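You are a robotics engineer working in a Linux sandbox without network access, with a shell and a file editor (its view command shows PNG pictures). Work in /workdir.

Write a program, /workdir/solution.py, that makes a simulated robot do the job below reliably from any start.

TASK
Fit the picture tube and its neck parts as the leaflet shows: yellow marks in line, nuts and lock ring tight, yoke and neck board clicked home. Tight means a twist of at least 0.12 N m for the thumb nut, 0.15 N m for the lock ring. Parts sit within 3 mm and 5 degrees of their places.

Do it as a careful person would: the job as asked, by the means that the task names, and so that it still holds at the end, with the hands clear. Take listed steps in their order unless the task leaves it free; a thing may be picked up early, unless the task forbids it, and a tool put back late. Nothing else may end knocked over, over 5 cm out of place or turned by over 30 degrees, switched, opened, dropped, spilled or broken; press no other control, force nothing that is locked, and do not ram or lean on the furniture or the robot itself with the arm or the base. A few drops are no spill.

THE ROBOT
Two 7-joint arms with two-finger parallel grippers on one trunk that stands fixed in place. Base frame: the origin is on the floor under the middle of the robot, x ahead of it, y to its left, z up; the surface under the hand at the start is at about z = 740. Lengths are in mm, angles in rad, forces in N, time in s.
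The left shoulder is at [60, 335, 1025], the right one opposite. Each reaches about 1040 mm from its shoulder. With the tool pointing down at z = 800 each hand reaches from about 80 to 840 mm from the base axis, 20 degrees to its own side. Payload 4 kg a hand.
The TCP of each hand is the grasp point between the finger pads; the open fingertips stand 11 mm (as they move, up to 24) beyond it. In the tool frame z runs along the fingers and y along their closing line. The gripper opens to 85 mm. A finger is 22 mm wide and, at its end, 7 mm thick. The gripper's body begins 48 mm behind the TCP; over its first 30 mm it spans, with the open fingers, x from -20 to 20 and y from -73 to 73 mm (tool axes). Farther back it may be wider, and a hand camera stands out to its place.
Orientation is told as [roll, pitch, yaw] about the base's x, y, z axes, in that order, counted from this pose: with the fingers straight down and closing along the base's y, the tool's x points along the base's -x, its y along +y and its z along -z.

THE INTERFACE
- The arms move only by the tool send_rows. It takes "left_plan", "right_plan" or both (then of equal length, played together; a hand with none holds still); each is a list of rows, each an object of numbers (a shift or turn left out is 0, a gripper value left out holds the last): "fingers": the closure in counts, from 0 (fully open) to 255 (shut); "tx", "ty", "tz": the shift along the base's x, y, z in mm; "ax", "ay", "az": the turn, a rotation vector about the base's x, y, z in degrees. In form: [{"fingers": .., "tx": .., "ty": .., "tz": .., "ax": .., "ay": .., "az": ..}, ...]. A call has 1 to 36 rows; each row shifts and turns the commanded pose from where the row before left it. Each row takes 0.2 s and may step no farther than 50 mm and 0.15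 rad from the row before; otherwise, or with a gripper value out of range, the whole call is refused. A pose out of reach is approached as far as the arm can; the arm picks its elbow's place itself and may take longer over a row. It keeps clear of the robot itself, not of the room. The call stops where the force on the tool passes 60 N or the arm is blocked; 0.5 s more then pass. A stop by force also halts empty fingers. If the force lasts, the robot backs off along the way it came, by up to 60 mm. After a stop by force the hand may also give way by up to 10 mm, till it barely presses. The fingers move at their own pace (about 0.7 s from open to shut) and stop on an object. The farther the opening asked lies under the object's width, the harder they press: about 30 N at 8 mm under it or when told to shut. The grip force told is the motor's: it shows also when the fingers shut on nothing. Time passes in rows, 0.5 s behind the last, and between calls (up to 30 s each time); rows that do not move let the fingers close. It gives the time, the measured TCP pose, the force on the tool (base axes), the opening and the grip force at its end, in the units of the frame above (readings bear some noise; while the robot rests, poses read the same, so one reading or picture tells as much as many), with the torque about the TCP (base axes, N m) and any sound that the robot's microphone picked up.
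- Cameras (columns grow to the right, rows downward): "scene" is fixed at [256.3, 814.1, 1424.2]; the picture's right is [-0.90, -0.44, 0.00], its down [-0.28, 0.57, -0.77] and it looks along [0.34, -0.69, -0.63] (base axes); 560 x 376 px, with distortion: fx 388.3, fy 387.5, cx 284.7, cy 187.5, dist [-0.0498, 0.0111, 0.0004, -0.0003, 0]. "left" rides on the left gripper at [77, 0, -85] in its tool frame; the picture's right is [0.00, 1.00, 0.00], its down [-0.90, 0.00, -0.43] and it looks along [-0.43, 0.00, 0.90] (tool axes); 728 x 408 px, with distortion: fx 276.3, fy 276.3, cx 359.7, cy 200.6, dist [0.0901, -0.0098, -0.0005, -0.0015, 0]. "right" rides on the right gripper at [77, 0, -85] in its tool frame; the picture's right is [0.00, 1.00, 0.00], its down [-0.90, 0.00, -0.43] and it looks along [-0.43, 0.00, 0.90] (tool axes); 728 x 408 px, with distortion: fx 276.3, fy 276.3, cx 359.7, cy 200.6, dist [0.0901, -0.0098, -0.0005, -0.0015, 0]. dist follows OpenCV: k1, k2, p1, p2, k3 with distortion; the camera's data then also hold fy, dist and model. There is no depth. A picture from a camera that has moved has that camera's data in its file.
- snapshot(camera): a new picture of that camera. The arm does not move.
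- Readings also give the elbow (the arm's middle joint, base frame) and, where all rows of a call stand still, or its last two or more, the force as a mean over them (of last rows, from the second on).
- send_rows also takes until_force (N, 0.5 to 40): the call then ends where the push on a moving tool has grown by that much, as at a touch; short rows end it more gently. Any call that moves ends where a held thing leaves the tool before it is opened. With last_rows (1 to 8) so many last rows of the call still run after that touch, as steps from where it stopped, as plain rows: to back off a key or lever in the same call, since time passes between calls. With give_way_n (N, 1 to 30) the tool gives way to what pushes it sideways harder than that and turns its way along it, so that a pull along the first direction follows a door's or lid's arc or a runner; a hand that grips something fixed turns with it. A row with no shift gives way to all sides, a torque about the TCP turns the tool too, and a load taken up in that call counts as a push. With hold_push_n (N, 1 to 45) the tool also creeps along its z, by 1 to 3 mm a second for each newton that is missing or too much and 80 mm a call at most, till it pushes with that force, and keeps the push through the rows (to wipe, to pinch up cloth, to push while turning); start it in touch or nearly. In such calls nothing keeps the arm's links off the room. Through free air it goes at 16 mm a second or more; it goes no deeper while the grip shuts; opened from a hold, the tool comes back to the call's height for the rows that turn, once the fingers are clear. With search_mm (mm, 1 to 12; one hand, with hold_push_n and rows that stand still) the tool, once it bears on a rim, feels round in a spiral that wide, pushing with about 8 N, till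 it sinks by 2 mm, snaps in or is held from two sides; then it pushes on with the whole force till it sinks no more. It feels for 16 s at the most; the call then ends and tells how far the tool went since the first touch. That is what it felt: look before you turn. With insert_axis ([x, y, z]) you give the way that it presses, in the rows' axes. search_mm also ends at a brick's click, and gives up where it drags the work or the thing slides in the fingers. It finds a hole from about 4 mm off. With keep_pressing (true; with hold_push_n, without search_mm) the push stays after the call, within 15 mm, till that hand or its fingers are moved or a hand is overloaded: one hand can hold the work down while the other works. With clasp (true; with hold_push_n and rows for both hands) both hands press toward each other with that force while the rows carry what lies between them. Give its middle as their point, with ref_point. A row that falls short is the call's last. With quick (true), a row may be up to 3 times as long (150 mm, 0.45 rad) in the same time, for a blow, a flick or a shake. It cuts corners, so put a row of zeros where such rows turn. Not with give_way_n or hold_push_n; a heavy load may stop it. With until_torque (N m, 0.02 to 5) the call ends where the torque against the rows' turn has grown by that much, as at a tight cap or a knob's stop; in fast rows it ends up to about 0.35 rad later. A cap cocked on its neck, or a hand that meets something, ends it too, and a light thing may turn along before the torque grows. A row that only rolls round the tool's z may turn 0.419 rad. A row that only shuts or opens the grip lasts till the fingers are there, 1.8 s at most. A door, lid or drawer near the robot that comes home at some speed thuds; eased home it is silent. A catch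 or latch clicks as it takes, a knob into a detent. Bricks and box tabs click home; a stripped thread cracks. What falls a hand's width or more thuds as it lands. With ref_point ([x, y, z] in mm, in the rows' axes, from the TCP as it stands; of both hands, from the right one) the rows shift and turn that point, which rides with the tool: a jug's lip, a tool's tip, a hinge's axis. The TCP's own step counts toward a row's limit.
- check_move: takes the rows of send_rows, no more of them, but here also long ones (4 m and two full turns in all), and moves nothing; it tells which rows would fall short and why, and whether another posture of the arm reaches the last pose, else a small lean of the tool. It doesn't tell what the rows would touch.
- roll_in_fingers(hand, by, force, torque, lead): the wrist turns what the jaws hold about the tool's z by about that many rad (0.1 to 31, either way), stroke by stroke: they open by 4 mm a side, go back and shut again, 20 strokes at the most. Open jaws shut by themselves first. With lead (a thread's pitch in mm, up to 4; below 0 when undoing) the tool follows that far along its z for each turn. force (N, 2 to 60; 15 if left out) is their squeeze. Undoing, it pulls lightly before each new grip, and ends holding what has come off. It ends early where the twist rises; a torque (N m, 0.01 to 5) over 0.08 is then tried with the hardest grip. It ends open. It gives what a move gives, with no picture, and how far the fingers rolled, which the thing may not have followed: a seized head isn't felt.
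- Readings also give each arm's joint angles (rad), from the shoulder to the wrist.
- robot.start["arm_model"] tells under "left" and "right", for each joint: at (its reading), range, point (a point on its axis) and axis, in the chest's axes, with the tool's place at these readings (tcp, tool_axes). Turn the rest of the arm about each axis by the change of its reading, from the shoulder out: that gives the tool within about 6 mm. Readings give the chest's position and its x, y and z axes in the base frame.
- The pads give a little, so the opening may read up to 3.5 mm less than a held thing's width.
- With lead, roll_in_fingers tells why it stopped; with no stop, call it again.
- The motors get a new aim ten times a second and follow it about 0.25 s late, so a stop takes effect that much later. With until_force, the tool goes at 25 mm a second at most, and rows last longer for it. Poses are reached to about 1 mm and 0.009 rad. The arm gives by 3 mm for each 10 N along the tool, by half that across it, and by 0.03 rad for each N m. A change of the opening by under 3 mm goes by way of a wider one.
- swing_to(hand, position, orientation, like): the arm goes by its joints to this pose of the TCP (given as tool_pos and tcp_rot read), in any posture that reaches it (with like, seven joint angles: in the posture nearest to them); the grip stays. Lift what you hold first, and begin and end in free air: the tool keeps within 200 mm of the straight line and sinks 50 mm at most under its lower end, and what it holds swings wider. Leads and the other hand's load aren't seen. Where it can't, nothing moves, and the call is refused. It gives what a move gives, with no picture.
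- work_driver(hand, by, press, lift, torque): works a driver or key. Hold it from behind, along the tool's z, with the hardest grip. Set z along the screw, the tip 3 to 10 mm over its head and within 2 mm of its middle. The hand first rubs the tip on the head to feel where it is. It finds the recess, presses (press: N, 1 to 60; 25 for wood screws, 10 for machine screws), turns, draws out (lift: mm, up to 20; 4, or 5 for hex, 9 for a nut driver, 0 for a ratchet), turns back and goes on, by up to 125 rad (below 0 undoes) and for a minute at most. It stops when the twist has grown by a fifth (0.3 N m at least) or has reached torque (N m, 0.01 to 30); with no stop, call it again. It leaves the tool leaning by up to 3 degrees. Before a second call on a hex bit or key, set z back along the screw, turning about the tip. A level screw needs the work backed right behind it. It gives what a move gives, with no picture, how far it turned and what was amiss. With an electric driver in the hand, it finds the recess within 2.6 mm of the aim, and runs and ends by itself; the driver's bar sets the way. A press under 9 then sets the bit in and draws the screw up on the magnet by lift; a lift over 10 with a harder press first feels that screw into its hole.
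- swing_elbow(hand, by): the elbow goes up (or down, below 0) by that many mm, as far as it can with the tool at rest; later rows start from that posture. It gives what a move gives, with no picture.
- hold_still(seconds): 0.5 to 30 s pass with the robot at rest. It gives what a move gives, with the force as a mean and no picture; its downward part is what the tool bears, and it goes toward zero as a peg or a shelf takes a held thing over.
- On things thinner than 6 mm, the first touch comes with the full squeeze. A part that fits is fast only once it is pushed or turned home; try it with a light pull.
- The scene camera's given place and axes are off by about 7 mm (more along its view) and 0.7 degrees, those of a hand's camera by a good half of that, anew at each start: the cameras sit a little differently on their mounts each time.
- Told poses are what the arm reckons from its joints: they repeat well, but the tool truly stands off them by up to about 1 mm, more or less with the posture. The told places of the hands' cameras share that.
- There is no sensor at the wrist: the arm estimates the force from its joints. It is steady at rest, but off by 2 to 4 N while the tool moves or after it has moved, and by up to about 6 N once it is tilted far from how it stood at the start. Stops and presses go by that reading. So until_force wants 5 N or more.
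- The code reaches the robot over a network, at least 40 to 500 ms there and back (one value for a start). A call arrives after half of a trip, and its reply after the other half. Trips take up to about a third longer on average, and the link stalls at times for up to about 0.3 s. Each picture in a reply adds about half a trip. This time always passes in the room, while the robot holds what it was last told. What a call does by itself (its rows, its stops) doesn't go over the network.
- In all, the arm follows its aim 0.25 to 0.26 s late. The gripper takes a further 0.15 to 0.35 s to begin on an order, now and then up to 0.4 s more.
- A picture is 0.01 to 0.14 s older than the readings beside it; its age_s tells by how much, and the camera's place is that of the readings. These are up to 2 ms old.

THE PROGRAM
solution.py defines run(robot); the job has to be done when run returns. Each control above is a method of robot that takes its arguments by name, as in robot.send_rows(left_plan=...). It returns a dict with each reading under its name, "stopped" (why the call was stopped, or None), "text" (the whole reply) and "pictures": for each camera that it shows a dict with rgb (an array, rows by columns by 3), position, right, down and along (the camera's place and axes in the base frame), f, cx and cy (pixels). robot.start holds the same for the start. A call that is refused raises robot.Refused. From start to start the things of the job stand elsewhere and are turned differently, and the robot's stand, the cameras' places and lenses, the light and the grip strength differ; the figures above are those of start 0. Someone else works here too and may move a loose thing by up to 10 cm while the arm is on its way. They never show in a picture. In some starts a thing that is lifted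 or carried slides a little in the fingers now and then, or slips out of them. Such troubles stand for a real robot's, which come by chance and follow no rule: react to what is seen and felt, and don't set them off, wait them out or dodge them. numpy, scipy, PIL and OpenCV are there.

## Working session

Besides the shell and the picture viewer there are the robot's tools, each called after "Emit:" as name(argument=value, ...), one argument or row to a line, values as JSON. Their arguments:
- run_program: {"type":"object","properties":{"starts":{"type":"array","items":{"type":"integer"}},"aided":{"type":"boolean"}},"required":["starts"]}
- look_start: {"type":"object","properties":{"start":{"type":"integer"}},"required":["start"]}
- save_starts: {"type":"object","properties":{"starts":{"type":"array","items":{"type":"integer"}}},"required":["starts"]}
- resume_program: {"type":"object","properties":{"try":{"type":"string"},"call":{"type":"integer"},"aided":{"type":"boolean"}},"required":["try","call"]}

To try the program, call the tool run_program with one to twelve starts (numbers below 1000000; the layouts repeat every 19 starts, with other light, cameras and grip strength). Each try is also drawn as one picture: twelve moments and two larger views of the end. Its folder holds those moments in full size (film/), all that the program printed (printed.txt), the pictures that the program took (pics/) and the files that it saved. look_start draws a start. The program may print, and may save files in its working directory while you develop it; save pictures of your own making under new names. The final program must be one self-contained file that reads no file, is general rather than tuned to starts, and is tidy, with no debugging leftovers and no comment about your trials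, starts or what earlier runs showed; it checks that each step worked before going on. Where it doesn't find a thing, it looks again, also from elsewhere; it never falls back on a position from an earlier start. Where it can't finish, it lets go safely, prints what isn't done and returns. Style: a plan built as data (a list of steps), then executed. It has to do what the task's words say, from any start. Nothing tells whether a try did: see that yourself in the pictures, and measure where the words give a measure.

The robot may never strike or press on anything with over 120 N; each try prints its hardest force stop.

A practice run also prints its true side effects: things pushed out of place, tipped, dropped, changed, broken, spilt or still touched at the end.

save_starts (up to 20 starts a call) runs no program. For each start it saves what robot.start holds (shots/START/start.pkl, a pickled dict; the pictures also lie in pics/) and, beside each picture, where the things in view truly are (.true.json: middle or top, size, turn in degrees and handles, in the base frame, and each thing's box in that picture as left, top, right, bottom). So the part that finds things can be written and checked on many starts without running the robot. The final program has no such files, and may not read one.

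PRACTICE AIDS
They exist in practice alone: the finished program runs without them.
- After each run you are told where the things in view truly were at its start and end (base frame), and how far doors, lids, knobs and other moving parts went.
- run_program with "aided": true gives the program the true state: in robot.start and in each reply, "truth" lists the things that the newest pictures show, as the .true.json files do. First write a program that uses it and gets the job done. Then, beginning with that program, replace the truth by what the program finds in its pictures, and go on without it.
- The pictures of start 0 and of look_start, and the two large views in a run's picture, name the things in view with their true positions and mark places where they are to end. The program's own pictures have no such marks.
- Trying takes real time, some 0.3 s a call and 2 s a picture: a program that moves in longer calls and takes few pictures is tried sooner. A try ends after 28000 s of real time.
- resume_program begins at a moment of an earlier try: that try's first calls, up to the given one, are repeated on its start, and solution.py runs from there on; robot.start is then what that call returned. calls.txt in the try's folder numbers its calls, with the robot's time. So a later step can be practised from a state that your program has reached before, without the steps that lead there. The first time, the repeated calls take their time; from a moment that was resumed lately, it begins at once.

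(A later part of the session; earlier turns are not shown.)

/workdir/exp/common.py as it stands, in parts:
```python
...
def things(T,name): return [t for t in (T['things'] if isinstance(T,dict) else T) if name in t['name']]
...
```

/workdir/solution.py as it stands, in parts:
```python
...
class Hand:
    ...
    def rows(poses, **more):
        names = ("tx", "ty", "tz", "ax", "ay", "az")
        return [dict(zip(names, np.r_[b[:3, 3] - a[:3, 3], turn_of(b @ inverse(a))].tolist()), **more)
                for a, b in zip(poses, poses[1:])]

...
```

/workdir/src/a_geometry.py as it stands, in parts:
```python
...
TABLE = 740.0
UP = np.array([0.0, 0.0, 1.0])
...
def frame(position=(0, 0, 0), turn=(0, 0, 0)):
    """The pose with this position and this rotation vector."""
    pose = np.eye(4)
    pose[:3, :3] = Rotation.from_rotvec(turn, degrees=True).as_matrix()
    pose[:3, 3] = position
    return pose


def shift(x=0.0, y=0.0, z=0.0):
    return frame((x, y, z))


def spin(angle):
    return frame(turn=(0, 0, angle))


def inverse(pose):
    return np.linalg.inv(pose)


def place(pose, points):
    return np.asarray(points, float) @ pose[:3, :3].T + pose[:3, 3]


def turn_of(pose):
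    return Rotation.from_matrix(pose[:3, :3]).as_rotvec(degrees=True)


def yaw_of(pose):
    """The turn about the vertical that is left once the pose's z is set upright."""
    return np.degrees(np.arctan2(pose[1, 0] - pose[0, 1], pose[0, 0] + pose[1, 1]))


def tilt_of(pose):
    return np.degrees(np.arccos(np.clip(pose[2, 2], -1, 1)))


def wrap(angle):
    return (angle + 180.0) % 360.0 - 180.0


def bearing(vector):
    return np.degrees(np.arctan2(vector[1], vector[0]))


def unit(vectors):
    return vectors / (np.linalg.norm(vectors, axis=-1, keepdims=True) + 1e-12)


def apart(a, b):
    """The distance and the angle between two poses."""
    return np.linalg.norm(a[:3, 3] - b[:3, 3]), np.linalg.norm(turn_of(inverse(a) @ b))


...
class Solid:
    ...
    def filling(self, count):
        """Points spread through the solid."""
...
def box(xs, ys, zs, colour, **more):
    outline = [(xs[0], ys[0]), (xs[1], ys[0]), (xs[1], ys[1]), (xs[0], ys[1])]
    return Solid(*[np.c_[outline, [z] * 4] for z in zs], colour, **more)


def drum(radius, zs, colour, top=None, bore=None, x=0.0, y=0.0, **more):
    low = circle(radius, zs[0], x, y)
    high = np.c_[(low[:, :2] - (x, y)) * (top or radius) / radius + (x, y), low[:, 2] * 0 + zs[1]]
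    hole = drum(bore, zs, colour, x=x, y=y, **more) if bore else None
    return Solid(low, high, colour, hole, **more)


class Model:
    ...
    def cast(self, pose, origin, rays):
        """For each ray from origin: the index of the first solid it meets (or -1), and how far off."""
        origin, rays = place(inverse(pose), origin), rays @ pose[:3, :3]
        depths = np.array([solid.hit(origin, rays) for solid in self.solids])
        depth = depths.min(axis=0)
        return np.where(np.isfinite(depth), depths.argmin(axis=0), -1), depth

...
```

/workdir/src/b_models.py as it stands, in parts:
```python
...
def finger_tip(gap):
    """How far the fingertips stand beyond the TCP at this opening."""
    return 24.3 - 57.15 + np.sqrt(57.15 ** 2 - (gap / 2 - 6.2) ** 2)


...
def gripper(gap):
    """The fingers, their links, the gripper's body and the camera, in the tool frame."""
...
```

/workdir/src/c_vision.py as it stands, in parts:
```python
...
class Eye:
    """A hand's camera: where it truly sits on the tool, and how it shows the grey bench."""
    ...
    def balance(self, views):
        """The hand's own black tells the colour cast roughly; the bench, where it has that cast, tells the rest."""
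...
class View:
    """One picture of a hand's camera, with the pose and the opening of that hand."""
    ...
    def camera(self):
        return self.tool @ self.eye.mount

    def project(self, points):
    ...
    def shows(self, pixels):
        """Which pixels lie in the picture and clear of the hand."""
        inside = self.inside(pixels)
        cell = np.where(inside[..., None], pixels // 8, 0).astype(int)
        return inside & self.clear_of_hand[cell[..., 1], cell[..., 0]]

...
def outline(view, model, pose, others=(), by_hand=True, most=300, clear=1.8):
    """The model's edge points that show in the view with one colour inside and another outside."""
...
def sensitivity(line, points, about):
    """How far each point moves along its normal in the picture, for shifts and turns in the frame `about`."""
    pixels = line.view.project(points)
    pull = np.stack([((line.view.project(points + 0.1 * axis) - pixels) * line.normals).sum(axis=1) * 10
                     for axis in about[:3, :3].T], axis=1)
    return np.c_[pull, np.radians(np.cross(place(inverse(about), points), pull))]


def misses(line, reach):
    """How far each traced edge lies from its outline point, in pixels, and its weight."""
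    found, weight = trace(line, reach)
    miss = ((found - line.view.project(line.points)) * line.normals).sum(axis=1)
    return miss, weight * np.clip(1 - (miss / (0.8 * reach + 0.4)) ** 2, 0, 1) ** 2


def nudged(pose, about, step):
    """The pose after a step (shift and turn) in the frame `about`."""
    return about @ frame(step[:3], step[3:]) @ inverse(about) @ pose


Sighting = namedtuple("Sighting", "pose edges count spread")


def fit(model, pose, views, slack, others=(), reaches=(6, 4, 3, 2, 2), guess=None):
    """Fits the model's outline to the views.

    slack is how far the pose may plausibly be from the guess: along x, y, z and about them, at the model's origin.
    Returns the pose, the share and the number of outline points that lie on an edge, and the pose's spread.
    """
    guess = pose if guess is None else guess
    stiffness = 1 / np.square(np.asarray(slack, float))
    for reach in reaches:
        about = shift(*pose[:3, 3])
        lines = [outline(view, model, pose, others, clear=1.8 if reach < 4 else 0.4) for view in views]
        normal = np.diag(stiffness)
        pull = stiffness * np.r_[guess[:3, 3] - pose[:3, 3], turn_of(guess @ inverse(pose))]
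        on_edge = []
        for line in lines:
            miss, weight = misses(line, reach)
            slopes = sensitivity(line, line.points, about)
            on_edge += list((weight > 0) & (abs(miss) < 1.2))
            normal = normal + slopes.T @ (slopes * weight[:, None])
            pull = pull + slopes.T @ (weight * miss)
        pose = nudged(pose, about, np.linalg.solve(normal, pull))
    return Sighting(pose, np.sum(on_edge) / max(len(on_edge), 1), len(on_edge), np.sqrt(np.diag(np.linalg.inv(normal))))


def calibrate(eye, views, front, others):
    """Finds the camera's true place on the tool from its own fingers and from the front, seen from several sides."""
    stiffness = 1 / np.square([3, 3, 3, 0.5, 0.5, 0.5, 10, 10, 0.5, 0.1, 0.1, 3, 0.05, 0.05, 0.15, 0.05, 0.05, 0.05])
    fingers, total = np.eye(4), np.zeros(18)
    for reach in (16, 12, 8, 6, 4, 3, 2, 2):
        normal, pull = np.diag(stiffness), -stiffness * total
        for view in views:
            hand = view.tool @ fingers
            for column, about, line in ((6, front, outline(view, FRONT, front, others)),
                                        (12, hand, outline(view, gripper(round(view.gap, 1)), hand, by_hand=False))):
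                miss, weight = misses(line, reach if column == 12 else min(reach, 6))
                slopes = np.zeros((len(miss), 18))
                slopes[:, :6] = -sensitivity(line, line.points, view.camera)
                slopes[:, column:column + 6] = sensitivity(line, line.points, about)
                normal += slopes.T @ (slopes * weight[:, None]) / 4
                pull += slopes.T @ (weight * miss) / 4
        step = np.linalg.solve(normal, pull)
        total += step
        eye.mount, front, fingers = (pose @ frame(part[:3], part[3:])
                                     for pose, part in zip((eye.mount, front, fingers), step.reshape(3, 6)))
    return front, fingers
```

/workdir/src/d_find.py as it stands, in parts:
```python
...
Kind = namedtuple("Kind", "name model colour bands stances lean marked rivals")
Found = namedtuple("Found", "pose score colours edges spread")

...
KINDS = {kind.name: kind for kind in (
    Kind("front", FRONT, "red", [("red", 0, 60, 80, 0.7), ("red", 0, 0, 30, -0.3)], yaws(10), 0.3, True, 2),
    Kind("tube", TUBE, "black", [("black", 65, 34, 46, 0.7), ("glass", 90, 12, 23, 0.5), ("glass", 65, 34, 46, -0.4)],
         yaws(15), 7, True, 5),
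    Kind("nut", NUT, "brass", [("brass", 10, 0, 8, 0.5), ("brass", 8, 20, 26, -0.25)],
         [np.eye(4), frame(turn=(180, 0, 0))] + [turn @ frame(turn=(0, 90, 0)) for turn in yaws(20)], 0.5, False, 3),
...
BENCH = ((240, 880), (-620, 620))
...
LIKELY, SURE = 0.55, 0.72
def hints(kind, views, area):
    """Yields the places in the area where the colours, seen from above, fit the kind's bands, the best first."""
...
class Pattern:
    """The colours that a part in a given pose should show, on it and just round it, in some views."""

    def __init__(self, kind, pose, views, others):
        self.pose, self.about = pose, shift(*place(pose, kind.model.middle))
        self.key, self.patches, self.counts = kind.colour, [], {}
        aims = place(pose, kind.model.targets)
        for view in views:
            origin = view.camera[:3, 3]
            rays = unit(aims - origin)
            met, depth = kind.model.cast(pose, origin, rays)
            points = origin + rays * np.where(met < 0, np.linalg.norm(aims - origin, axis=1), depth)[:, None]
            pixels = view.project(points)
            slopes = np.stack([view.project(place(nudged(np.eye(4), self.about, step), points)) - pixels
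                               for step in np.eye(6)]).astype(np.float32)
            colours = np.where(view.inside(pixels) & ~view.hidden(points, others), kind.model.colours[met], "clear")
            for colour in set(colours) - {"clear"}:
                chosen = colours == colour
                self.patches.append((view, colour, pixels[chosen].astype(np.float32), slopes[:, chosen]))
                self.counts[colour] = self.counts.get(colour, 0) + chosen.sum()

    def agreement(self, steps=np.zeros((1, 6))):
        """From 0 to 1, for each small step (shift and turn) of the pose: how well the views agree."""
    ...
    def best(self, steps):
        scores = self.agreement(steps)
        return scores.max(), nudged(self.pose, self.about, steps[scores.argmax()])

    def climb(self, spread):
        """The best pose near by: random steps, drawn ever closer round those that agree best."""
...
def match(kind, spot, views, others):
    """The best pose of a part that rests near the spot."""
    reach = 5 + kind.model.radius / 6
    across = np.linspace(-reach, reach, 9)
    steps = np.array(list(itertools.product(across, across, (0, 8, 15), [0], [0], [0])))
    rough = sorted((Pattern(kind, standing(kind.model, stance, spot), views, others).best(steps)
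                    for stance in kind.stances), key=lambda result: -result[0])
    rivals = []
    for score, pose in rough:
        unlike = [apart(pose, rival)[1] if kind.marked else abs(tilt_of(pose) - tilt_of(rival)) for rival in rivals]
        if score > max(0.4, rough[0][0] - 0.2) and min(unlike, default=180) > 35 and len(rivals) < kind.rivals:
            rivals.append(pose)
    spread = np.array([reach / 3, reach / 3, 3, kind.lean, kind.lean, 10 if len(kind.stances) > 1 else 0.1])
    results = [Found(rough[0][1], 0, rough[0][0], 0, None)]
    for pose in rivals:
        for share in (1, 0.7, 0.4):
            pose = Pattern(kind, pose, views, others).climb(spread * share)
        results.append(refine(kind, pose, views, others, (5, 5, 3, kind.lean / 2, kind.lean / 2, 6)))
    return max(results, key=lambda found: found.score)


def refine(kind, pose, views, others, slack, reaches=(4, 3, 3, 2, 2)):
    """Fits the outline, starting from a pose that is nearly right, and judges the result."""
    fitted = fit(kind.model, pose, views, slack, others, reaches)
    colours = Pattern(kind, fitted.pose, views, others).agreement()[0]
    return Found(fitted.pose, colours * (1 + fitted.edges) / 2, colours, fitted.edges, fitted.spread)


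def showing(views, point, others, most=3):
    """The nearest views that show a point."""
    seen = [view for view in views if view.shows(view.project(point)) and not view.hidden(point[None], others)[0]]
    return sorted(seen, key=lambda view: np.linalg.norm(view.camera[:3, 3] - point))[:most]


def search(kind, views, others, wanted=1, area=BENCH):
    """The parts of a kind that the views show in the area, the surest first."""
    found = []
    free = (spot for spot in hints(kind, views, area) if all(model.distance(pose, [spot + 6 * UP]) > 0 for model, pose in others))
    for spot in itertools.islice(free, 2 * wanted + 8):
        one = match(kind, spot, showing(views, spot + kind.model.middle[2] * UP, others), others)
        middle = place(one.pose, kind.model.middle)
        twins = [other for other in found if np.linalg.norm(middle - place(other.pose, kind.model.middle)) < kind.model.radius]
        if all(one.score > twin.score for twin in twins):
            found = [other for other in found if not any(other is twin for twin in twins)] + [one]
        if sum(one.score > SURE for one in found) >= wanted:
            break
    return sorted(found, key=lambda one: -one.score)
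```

```bash
cd /workdir && python3 - <<'E'
s=open('src/a_geometry.py').read()
s=s.replace('''        origin, rays = place(inverse(pose), origin), rays @ pose[:3, :3]
        depths =''','''        origin, rays = place(inverse(pose), origin), rays @ pose[:3, :3]
        if not (np.linalg.norm(np.cross(rays, self.middle - origin), axis=1) < self.radius).any():
            return np.full(len(rays), -1), np.full(len(rays), np.inf)
        depths =''')
s=s.replace('''def bearing(vector):
    return np.degrees(np.arctan2(vector[1], vector[0]))
''','''def bearing(vectors):
    return np.degrees(np.arctan2(np.asarray(vectors)[..., 1], np.asarray(vectors)[..., 0]))


def angle_between(a, b):
    return np.degrees(np.arccos(np.clip((a * b).sum(axis=-1), -1, 1)))
''')
s=s.replace("return np.degrees(np.arctan2(pose[1, 0] - pose[0, 1], pose[0, 0] + pose[1, 1]))","return np.degrees(np.arctan2(pose[..., 1, 0] - pose[..., 0, 1], pose[..., 0, 0] + pose[..., 1, 1]))")
s=s.replace("    return np.degrees(np.arccos(np.clip(pose[2, 2], -1, 1)))\n","    return angle_between(pose[..., :3, 2], UP)\n")
open('src/a_geometry.py','w').write(s)

s=open('src/c_vision.py').read()
a=s.index('def fit('); b=s.index('def calibrate(')
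s=s[:a]+'''def fit(pieces, pose, views, slack, others=(), reaches=(4, 3, 3, 2, 2), pivot=None):
    """Fits the outline of a rigid group to the views; pieces are its (model, pose within the group) pairs.

    slack is how far the given pose may plausibly be off: along and about the axes of the pivot frame.
    Returns the pose, and the share and the number of outline points that lie on an edge.
    """
    pivot = shift(*pose[:3, 3]) if pivot is None else pivot
    stiffness, total = 1 / np.square(np.asarray(slack, float)), np.zeros(6)
    for reach in reaches:
        placed = [(model, pose @ within) for model, within in pieces]
        normal, pull, on_edge = np.diag(stiffness), -stiffness * total, []
        for view, piece in itertools.product(views, placed):
            screens = list(others) + [other for other in placed if other is not piece]
            line = outline(view, *piece, screens, clear=1.8 if reach < 4 else 0.4)
            miss, weight = misses(line, reach)
            slopes = sensitivity(line, line.points, pivot)
            on_edge += list((weight > 0) & (abs(miss) < 1.2))
            normal = normal + slopes.T @ (slopes * weight[:, None])
            pull = pull + slopes.T @ (weight * miss)
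        step = np.linalg.solve(normal, pull)
        pose, total = nudged(pose, pivot, step), total + step
    return Sighting(pose, np.sum(on_edge) / max(len(on_edge), 1), len(on_edge))


'''+s[b:]
s=s.replace('"pose edges count spread"','"pose edges count"')
s=s.replace('''    return front, fingers
''','''    return front
''')
open('src/c_vision.py','w').write(s)

s=open('src/d_find.py').read()
s=s.replace('"pose score colours edges spread"','"pose score colours edges"').replace("Found(rough[0][1], 0, rough[0][0], 0, None)","Found(rough[0][1], 0, rough[0][0], 0)")
s=s.replace('''    def __init__(self, kind, pose, views, others):
        self.pose, self.about = pose, shift(*place(pose, kind.model.middle))
''','''    def __init__(self, kind, pose, views, others, pivot=None):
        self.pose, self.about = pose, shift(*place(pose, kind.model.middle)) if pivot is None else pivot
''')
a=s.index('def refine('); b=s.index('def showing(')
s=s[:a]+'''def refine(kind, pose, views, others, slack, **options):
    """Fits the outline, starting from a pose that is nearly right, and judges the result."""
    fitted = fit([(kind.model, np.eye(4))], pose, views, slack, others, **options)
    colours = Pattern(kind, fitted.pose, views, others).agreement()[0]
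    return Found(fitted.pose, colours * (1 + fitted.edges) / 2, colours, fitted.edges)


def at_rest(kind, found, views, others):
    """A part's pose, set level where it nearly is; a round part's y axis is set level in any case."""
    axis, middle = found.pose[:3, 2], place(found.pose, kind.model.middle)
    tilt = tilt_of(found.pose)
    level = min((0, 90, 180), key=lambda angle: abs(angle - tilt))
    if kind.marked:
        stance = spin(yaw_of(found.pose)) if tilt < 5.5 else frame(turn=turn_of(found.pose))
    elif abs(tilt - level) < 6:
        stance = spin(bearing(axis) if level == 90 else 0) @ frame(turn=(0, level, 0))
    else:
        stance = spin(bearing(axis)) @ frame(turn=(0, tilt, 0))
    pose = shift(*middle) @ stance @ shift(*-kind.model.middle)
    turning = 4 if kind.marked or level == 90 else 0.01
    return fit([(kind.model, np.eye(4))], pose, views, (3, 3, 2, 0.01, 0.01, turning), others, (2, 2), shift(*middle)).pose


'''+s[b:]
a=s.index('def search(')
s=s[:a]+'''def search(kind, views, others, wanted=1, area=BENCH):
    """The parts of a kind that the views show in the area and that aren't among the others, the surest first."""
    def taken(point):
        return any(model.distance(pose, [point]) < (9 if model is kind.model else 0) for model, pose in others)

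    found = []
    for spot in itertools.islice((spot for spot in hints(kind, views, area) if not taken(spot + 6 * UP)), 2 * wanted + 8):
        near = showing(views, spot + kind.model.middle[2] * UP, others)
        one = match(kind, spot, near, others)
        middle = place(one.pose, kind.model.middle)
        apart_from = [np.linalg.norm(middle - place(other.pose, kind.model.middle)) > kind.model.radius for other in found]
        if one.score > LIKELY and not taken(middle) and all(one.score > other.score or clear
                                                            for other, clear in zip(found, apart_from)):
            found = list(itertools.compress(found, apart_from)) + [one._replace(pose=at_rest(kind, one, near, others))]
        if sum(one.score > SURE for one in found) >= wanted:
            break
    return sorted(found, key=lambda one: -one.score)
'''
open('src/d_find.py','w').write(s)
E
cat > src/e_hand.py <<'E'


# ------------------------------------------------------------------------------------------------------ hands

DOWN = frame(turn=(0, 180, 0))
UPPER_ARM, FOREARM, WRIST, REACH = 420.8, 314.3, 310.0, 724.0


class Setback(Exception):
    """Something went wrong that another attempt may put right."""


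class Slip(Setback):
    """The held part has left the fingers."""


def tool_pose(position, yaw, lean=(0, 0)):
    """Fingers down, turned by yaw, then leant by a level rotation vector."""
    return frame(position, (*lean, 0)) @ spin(yaw) @ DOWN


def lean_of(pose):
    """The level rotation vector that takes the vertical to the pose's z."""
    return unit(np.cross(UP, pose[:3, 2]))[:2] * tilt_of(pose)


def counts(gap):
    return float(np.interp(gap, (0, 8.4, 18.1, 32.2, 45.2, 58.2, 72.2, 85.3), (255, 230, 200, 160, 120, 80, 40, 0)))


@functools.lru_cache(maxsize=None)
def hull(gap):
    """Points that fill the hand, its camera and the wrist, in the tool frame."""
    bulk = [box((56, 107), (-28, 28), (-120, -73), ""), box((-63, 60), (-25, 25), (-145, -86), ""),
            box((40, 80), (-48, 48), (-205, -140), ""), drum(50, (-260, -95), "")]
    return np.concatenate([np.r_[solid.corners, solid.filling(int(min(5 * solid.radius, 400)))]
                           for solid in gripper(gap).solids + bulk])


class Hand:
    """One arm with its gripper and camera. held is the part in its fingers, grip that part's pose in the tool frame."""

    def __init__(self, robot, side):
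        self.robot, self.side = robot, side
        arm = robot.start["arm_model"][side]
        self.shoulder = np.add(arm["point"][1], robot.start["chest position"])
        self.outward = np.sign(self.shoulder[1])
        self.sense = np.sign(np.dot(arm["axis"][6], arm["tool_axes"][2]))
        self.eye, self.held, self.grip, self.clicked = Eye(), None, None, False
        self.note(robot.start)

    def note(self, reply):
        self.pose = frame(reply[self.side + "_tool_pos"])
        self.pose[:3, :3] = Rotation.from_euler("xyz", reply[self.side + "_tcp_rot"]).as_matrix() @ DOWN[:3, :3]
        self.gap = reply[self.side + "_finger_gap"]
        self.joints = np.array(reply[self.side + "_joint angles"])
        heard = " ".join(line for line in reply["text"].splitlines() if "heard" in line)
        self.clicked |= "snap" in heard or "click" in heard

    def look(self):
        return View(self.eye, self.robot.snapshot(camera=self.side)["pictures"][self.side], self.gap)

    def wrist(self, poses):
        return poses[..., :3, 3] - WRIST * poses[..., :3, 2] - self.shoulder

    def heading(self, poses):
        """The tool's yaw against the arm's direction, 0 to 360; the wrist can't turn through 0."""
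        return (yaw_of(poses @ DOWN) - bearing(self.wrist(poses))) % 360

    def facing(self, position, heading):
        return tool_pose(position, bearing(position - self.shoulder) + heading)

    def strain(self, poses):
        """How near these tool poses take the arm, elbow up, to its limits: 0 is at ease, over 1 is too much."""
        wrist, along = self.wrist(poses), poses[..., :3, 2]
        reach, side = np.linalg.norm(wrist, axis=-1), unit(np.cross(UP, wrist))
        bend = np.arccos(np.clip((reach ** 2 + FOREARM ** 2 - UPPER_ARM ** 2) / (2 * reach * FOREARM), -1, 1))[..., None]
        forearm = unit(wrist) * np.cos(bend) + np.cross(side, unit(wrist)) * np.sin(bend)
        hinge, pitch = unit(np.cross(forearm, along)), angle_between(forearm, along)
        twist = np.maximum(angle_between(hinge, -poses[..., :3, 1]), abs(self.heading(poses) - 180))
        return np.max([0 * reach, (reach - 660) / (REACH - 660), (320 - reach) / 70, (pitch - 95) / 17,
                       np.minimum((35 - pitch) / 25, 0.9), (angle_between(hinge, side) - 45) / 50, (twist - 110) / 40], axis=0)

    def within_reach(self, pose, spare=6):
        """The pose, drawn level toward or away from the shoulder as far as the arm needs."""
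        wrist = self.wrist(pose)
        out = np.linalg.norm(wrist[:2])
        most = np.sqrt((REACH - spare) ** 2 - wrist[2] ** 2)
        return shift(*wrist[:2] / out * (np.clip(out, min(spare * 8, 380), most) - out)) @ pose

    def way(self, goals, step, turn):
        """Poses from here through the goals, at most step and turn apart, without winding the wrist past its end."""
        poses = [self.pose]
        wound = 180 - self.sense * np.degrees(self.joints[6])
        heading = wound + wrap(self.heading(self.pose) - wound)
        for goal in goals:
            start = poses[-1]
            change = wrap(self.heading(goal) - heading)
            if abs(change) > 30:
                change = self.heading(goal) - heading
            twist = change + wrap(bearing(self.wrist(goal)) - bearing(self.wrist(start)))
            first = np.r_[start[:3, 3], yaw_of(start @ DOWN), lean_of(start @ DOWN)]
            last = np.r_[goal[:3, 3], first[3] + twist, lean_of(goal @ DOWN)]
            count = max(np.linalg.norm((last - first)[:3]) / step, np.linalg.norm((last - first)[3:]) / turn, 0.5)
            poses += [tool_pose(at[:3], at[3], at[4:]) for at in np.linspace(first, last, int(np.ceil(count)) + 1)[1:]]
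            heading += change
        return poses

    def send(self, rows, **options):
        """Plays rows; tells why they were stopped, if they were."""
        for first in range(0, len(rows), 36):
            reply = self.robot.send_rows(**{self.side + "_plan": rows[first:first + 36]}, **options)
            self.note(reply)
            if self.held and self.gap < self.held.grip.width - 4:
                raise Slip(f"the {self.held.kind.name} slipped from the fingers")
            if reply["stopped"]:
                return reply["stopped"]
        return None

    def move(self, *goals, step=45, turn=7.5, gap=None, **options):
        poses = self.way(goals, step, turn)
        fingers = {} if gap is None else {"fingers": counts(gap)}
        steps = [np.r_[b[:3, 3] - a[:3, 3], turn_of(b @ inverse(a))].tolist() for a, b in zip(poses, poses[1:])]
        return self.send([dict(zip(("tx", "ty", "tz", "ax", "ay", "az"), row), **fingers) for row in steps], **options)

    def settle(self, goal, within=0.4):
        """Makes small corrections until the hand stands at the goal."""
        for _ in range(3):
            distance, angle = apart(self.pose, goal)
            if distance < within and angle < 0.6:
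                return
            self.move(goal, step=15)
        distance, angle = apart(self.pose, goal)
        if distance > 2.5 or angle > 2.5:
            raise Setback(f"the {self.side} hand can't get to its place")

    def fingers(self, gap):
        self.send([{"fingers": counts(gap)}])

    def swing(self, goal):
        """Goes to a pose in free air by the joints, into the plain posture with the elbow up."""
        like = [-self.sense * np.radians(bearing(self.wrist(goal))), 0.5, 0, 1.2, 0, 1.5,
                self.sense * np.radians(180 - self.heading(goal))]
        try:
            self.note(self.robot.swing_to(hand=self.side, position=goal[:3, 3].tolist(), like=np.array(like).tolist(),
                                          orientation=Rotation.from_matrix((goal @ DOWN)[:3, :3]).as_euler("xyz").tolist()))
        except self.robot.Refused:
            self.move(goal)
E
cat > src/f_bench.py <<'E'


# ------------------------------------------------------------------------------------------------------ bench

# How a kind of part is held: the heights of the fingertips on it, its width there, the opening for coming and going,
# the opening asked for to squeeze it, the turns and leans of the tool on it, and the turn that shows its mark.
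Grip = namedtuple("Grip", "heights width opening squeeze turns leans showing")
ANY_TURN = range(0, 360, 15)
RING_GRIP = Grip((0, 1.2), 41.3, 56, 33, [a + b for a in (0, 180) for b in range(-36, 37, 12)], (0, 8, 15), 180)
GRIPS = {
    "front": Grip((8,), 2.5, 20, 0, (), (), None),
    "tube": Grip((126,), 22.4, 50, 0, ANY_TURN, (0, 8, 16, 24), 90),
    "nut": Grip((9,), 16, 34, 0, ANY_TURN, (0, 12, 24, 35, 55), None),
    "yoke": Grip((46,), 27.5, 50, 0, ANY_TURN, (0, 8, 16, 24), 90),
    "purple ring": RING_GRIP, "white ring": RING_GRIP, "green ring": RING_GRIP,
    "lock ring": Grip((3.5,), 38.7, 56, 0, ANY_TURN, (0, 8, 15), None),
    "neck board": Grip((16,), 17.7, 34, 0, (90, 270), (0, 8, 15), 90),
}
Move = namedtuple("Move", "hand grasp goal")


def grasp_pose(grip, height, turn, lean):
    """The tool's pose in the frame of the part that it holds."""
    return shift(z=height) @ spin(turn) @ frame(turn=(0, lean, 0)) @ DOWN @ shift(z=-finger_tip(grip.width))


@functools.lru_cache(maxsize=None)
def grasps(name):
    """All the ways to hold a kind of part, and what speaks against each."""
    grip = GRIPS[name]
    ways = list(itertools.product(grip.heights, grip.turns, {lean * sign for lean in grip.leans for sign in (1, -1)}))
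    costs = [0.3 * (height - grip.heights[0]) + 0.04 * abs(lean)
             + (0 if grip.showing is None else (wrap(turn - grip.showing) / 180) ** 2) for height, turn, lean in ways]
    return np.array([grasp_pose(grip, *way) for way in ways]), np.array(costs)


class Thing:
    """A part: where it is, the views that tell so, and the grasps that have failed on it."""

    def __init__(self, name, pose, views=()):
        self.kind, self.grip = KINDS[name], GRIPS[name]
        self.pose, self.views, self.shunned = pose, list(views), []
        self.fitted = name == "front"

    @property
    def middle(self):
        return place(self.pose, self.kind.model.middle)

    @property
    def corners(self):
        return place(self.pose, self.kind.model.corners)


class Bench:
    """What is known of the bench and the things on it, and how the hands get about among them."""

    def __init__(self, robot):
        self.hands = [Hand(robot, "right"), Hand(robot, "left")]
        self.active, self.things, self.overview = None, [], []
        self.missed = np.array([550.0, 0.0, TABLE])

    def resting(self, *without):
        return [thing for thing in self.things if thing not in without and all(thing is not hand.held for hand in self.hands)]

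    def scene(self, *without):
        """The (model, pose) pairs of all things, at rest or in a hand."""
        for hand in self.hands:
            if hand.held:
                hand.held.pose = hand.pose @ hand.grip
        return [(thing.kind.model, thing.pose) for thing in self.things if thing not in without]

    def fitted(self, *names):
        return [thing for thing in self.things if thing.fitted and (not names or thing.kind.name in names)]

    @property
    def front(self):
        return self.fitted("front")[0]

    def move_work(self, change):
        for thing in self.fitted():
            thing.pose = change @ thing.pose

    # ------------------------------------------------------------------------------------------- getting about

    def room(self, points, floor):
        """The least distance from the points to a floor, to the things at rest and to the leaflet behind them all."""
        least, back = points[:, 2].min() - floor, 715
        for thing in self.resting():
            near = points[np.linalg.norm(points - thing.middle, axis=1) < thing.kind.model.radius + 20]
            if len(near):
                least = min(least, thing.kind.model.distance(thing.pose, near).min())
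        for thing in self.things:
            if abs(thing.middle[1] - points[:, 1].mean()) < 250:
                back = max(back, thing.corners[:, 0].max() + 30)
        return min(least, (back + 0.45 * (points[:, 2] - TABLE) - points[:, 0]).min())

    def travel(self, hand, goal, gap=None):
        """Takes a hand to the goal: up no farther than the things on the way demand, across and down."""
        body = np.r_[hull(round(hand.gap)), hull(round(gap or hand.gap))[::2]]
        if hand.held:
            model = hand.held.kind.model
            body = np.r_[body, place(hand.grip, np.r_[model.corners, model.targets])]
        lowest = max(hand.pose[2, 3], goal[2, 3])
        for height in np.arange(lowest, max(lowest + 1, 1120), 15):
            corners = [hand.within_reach(shift(z=height - pose[2, 3]) @ pose, 0) for pose in (hand.pose, goal)]
            across = [pose for pose in hand.way(corners, 25, 12) if pose[2, 3] > height - 0.01]
            if all(self.room(place(pose, body), TABLE + 25) > 10 for pose in across):
                break
        corners = [corner for corner, end in zip(corners, (hand.pose, goal)) if apart(corner, end)[0] > 1]
        if hand.move(*corners, goal, step=30 if hand.held else 45, gap=gap):
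            raise Setback(f"the {hand.side} hand was stopped on its way")
        if apart(hand.pose, goal)[0] > 5:
            hand.settle(goal, 3)

    def park(self, hand):
        rest = hand.facing(np.array([470, 500 * hand.outward, 1080]), 180 - 110 * hand.outward)
        if apart(hand.pose, rest)[0] > 20:
            self.travel(hand, rest)
        if max(abs(hand.joints[[2, 4]])) > 0.8:
            hand.swing(rest)

    def take(self, hand):
        """Makes room for this hand."""
        if self.active not in (None, hand):
            self.park(self.active)
        self.active = hand
        return hand

    # ------------------------------------------------------------------------------------------------- looking

    def survey(self, wanted):
        """Looks the bench over, sets both cameras right on the front, and finds the wanted parts."""
        for hand in self.hands:
            hand.move(shift(z=1100 - hand.pose[2, 3]) @ hand.pose)
        for hand in self.hands:
            hand.swing(tool_pose((540, 420 * hand.outward, 1080), 90 * hand.outward))
        for hand in self.hands:
            views = []
            for y in (420, 250, 85):
                self.take(hand).move(tool_pose((540, y * hand.outward, 1080), 90 * hand.outward), gap=85)
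                views.append(hand.look())
            hand.eye.balance(views)
            self.overview += views
        if not self.spot("front", self.overview):
            self.seek("front", lowest=1080)
        for hand in reversed(self.hands):
            above, views = np.r_[self.front.middle[:2], 1000], []
            for heading, gap in ((120, 30), (0, 55), (-120, 85)):
                pose = hand.within_reach(hand.facing(above, 180 - heading * hand.outward), 35)
                self.take(hand).move(pose, gap=gap)
                views.append(hand.look())
            self.front.pose = calibrate(hand.eye, views + [view for view in self.overview if view.eye is hand.eye][2:3],
                                        self.front.pose, [])
            self.overview += views
        for name in sorted(set(wanted), key=lambda name: -KINDS[name].model.radius):
            self.spot(name, self.overview, wanted.count(name))

    def spot(self, name, views, wanted=1, area=BENCH):
        """Adds the parts of a kind that the views show and that weren't known yet."""
        new = [Thing(name, found.pose) for found in search(KINDS[name], views, self.scene(), wanted, area)[:wanted]]
        for thing in new:
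            thing.views = showing(views, thing.middle, self.scene())
        self.things += new
        return new

    def seek(self, name, lowest=1020):
        """Looks for a part from many places, beginning where a part was last missed."""
        places = [self.missed[:2]] * 2 + sorted(itertools.product((420, 640), range(-450, 451, 180)),
                                                key=lambda at: np.linalg.norm(at - self.missed[:2])) * 2
        views = []
        for index, (x, y) in enumerate(places):
            hand = max(self.hands, key=lambda hand: y * hand.outward + 60 * (hand is self.active))
            heading = (90, 270)[(index + index // 14) % 2]
            self.travel(self.take(hand), hand.within_reach(hand.facing(np.array([x, y, lowest]), heading), 45), gap=85)
            views = [hand.look()] + views[:2]
            found = self.spot(name, views)
            if found:
                return found[0]
        raise Setback(f"no {name} was found")

    def loose(self, name):
        """A loose part of a kind: the one nearest to the front."""
        known = [thing for thing in self.things if thing.kind.name == name and not thing.fitted]
        return min(known, key=lambda thing: np.linalg.norm(thing.middle - self.front.middle)) if known else self.seek(name)

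    def forget(self, thing):
        self.missed = thing.middle
        self.things.remove(thing)

    def sight(self, thing, hand):
        """Takes a close look at a loose part and brings its pose up to date."""
        kind, view, others = thing.kind, hand.look(), self.scene(thing)
        steps = np.array(list(itertools.product(*[(-4, -2, 0, 2, 4)] * 2, *[[0]] * 4)))
        if Pattern(kind, thing.pose, [view], others).best(steps)[0] > 0.7:
            near = [old for old in thing.views if old not in self.overview and old.eye is hand.eye]
            thing.views = [view] + (near[:1] or thing.views[:2])
            slack = (4, 4, 3, kind.lean / 2, kind.lean / 2, 6)
            found = max(refine(kind, thing.pose, thing.views, others, slack), match(kind, thing.middle, thing.views, others),
                        key=lambda found: found.score)
            if found.score > LIKELY + 0.05:
                thing.pose = at_rest(kind, found, thing.views, others)
                return
        found = search(kind, [view], others, area=[(centre - 140, centre + 140) for centre in thing.middle[:2]])
        if not found:
            self.forget(thing)
            raise Setback(f"the {kind.name} isn't where it was")
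        thing.pose, thing.views = found[0].pose, [view]

    def viewpoint(self, hand, thing, tool):
        """A pose from which the camera sees a part well, and from another side than when the hand is about to grip it."""
        above = np.r_[thing.middle[:2], thing.corners[:, 2].max() + (60 if thing.kind.name == "tube" else 100)]
        poses = np.array([hand.within_reach(hand.facing(above, heading), 40) for heading in range(40, 321, 20)])
        cost = hand.strain(poses) + abs(angle_between(poses[:, :3, 0], tool[:3, 0]) - 50) / 100
        if thing.kind.name in ("tube", "yoke"):
            cost += (angle_between(poses[:, :3, 0], -thing.pose[:3, 1]) / 50) ** 2
        pose = poses[cost.argmin()]
        while self.room(place(pose, hull(thing.grip.opening)), TABLE) < 15 and pose[2, 3] < 1080:
            pose = hand.within_reach(shift(z=20) @ pose, 40)
        return pose

    def check_work(self, view, guides):
        """Brings the pose of the front, and of all that is fitted to it, up to date from the guiding parts in a view."""
        guides = self.fitted(*guides)
        for reaches in ((4, 3, 2, 2), (10, 8, 6, 4, 3, 2, 2)):
            self.move_work(shift(*self.front.pose[:2, 3], TABLE) @ spin(yaw_of(self.front.pose)) @ inverse(self.front.pose))
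            seen = fit([(thing.kind.model, thing.pose) for thing in guides], np.eye(4), [view], (5, 5, 0.5, 0.25, 0.25, 3),
                       self.scene(*guides), reaches, shift(*guides[0].middle))
            if seen.edges > 0.55 and seen.count > 40:
                self.move_work(seen.pose)
                return
        raise Setback("the front isn't where it was")

    def find_work(self, hand):
        """Looks for the front anew, from above."""
        for heading in (90, 270, 180):
            self.travel(hand, hand.within_reach(hand.facing(np.r_[self.front.middle[:2], 1090], heading), 35))
            found = search(self.front.kind, [hand.look()], self.scene(*self.fitted()))
            if found:
                self.move_work(found[0].pose @ inverse(self.front.pose))
                return

    def check_held(self, hand, view):
        """Brings the pose of the part in the fingers up to date."""
        thing = hand.held
        others, kind = self.scene(thing), thing.kind
        pivot = shift(*place(hand.pose, (0, 0, 20)))
        across = hand.pose[:3, 1]
        sideways = unit(np.cross(across, thing.pose[:3, 2]))
        pivot[:3, :3] = np.c_[sideways, across, np.cross(sideways, across)]
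        turning = 3 if kind.marked else 0.01
        found = refine(kind, thing.pose, [view], others, (2, 0.4, 0.7, 0.5, 1.5, turning), pivot=pivot)
        if found.score < SURE:
            pose = thing.pose
            for share in (1, 0.5):
                pose = Pattern(kind, pose, [view], others, pivot).climb(share * np.array([4, 0.2, 5, 0.3, 8, 2 * turning]))
            slid = refine(kind, pose, [view], others, (3, 0.4, 3, 0.5, 4, turning), pivot=pivot)
            found = slid if slid.score > found.score + 0.05 else found
        if found.score < 0.45:
            raise Setback(f"the {kind.name} doesn't sit in the fingers as it should")
        hand.grip = inverse(hand.pose) @ found.pose

    def bare(self):
        """A grid of places on the bench, and for each how far it is from anything that isn't bare bench."""
        places = np.dstack(np.meshgrid(np.arange(250, 880, 5.0), np.arange(-500, 500, 5.0), [TABLE]))
        votes = 0
        for view in self.overview:
            pixels = view.project(places)
            votes = votes + view.shows(pixels) * (view.like("bench", pixels) - 0.45)
        free = votes > 0.3
        free |= self.cleared(places)
        for thing in self.resting(*self.fitted()):
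            free &= np.linalg.norm((places - thing.middle)[..., :2], axis=2) > thing.kind.model.radius
        return places, 5 * cv2.distanceTransform(cv2.medianBlur(free.astype(np.uint8), 3), cv2.DIST_L2, 5)

    # ------------------------------------------------------------------------------------------------ planning

    def plan(self, thing, goals, hover):
        """The easiest way for one hand to grip a part and bring it to one of the goals, from hover above it; or None."""
        holder = [hand for hand in self.hands if hand.held is thing]
        holds, against = (inverse(holder[0].grip)[None], np.zeros(1)) if holder else grasps(thing.kind.name)
        starts, ends = thing.pose @ holds, np.array(goals)[:, None] @ holds
        for failed in [] if holder else thing.shunned:
            against = against + 2 * (angle_between(starts[:, :3, 1], failed[:3, 1]) < 25)
        options = []
        for hand in holder or self.hands:
            first, last = (np.maximum(hand.strain(poses), hand.strain(shift(z=lift) @ poses))
                           for poses, lift in ((starts, 35), (ends, hover)))
            first = first * (not holder)
            cost = (against + first ** 2 + last ** 2 + abs(hand.heading(starts) - hand.heading(ends)) / 500
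                    + 0.3 * (hand is not self.active) + 0.002 * np.arange(len(goals))[:, None])
            options += [(cost[goal, hold], goal, hold, hand) for goal, hold in np.argwhere((first < 1) & (last < 1))]
        body = hull(thing.grip.opening)
        tips = hull(round(thing.grip.width))
        tips = tips[tips[:, 2] > 15]
        floor = np.clip(thing.corners[:, 2].min(), TABLE, TABLE + 9)

        @functools.lru_cache(maxsize=None)
        def room(pose, floor):
            pose = np.reshape(pose, (4, 4))
            spare = place(pose, tips)[:, 2].min() - floor
            return self.room(place(pose, body), floor - 10) if spare > 0.5 else spare

        choices = []
        for cost, goal, hold, hand in sorted(options, key=lambda option: option[0]):
            least = 10 if holder else room(tuple(starts[hold].round(2).flat), floor)
            if least > 1.5:
                arriving = room(tuple((shift(z=1.5) @ ends[goal, hold]).round(2).flat), TABLE + 1.5)
                if arriving > 1.5:
                    choices.append((cost + 0.1 * max(0, 7 - least) + 0.05 * max(0, 7 - arriving),
                                    Move(hand, holds[hold], goals[goal])))
            if len(choices) == 30:
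                break
        return min(choices, key=lambda choice: choice[0])[1] if choices else None
E
```

```text
(no output)
```

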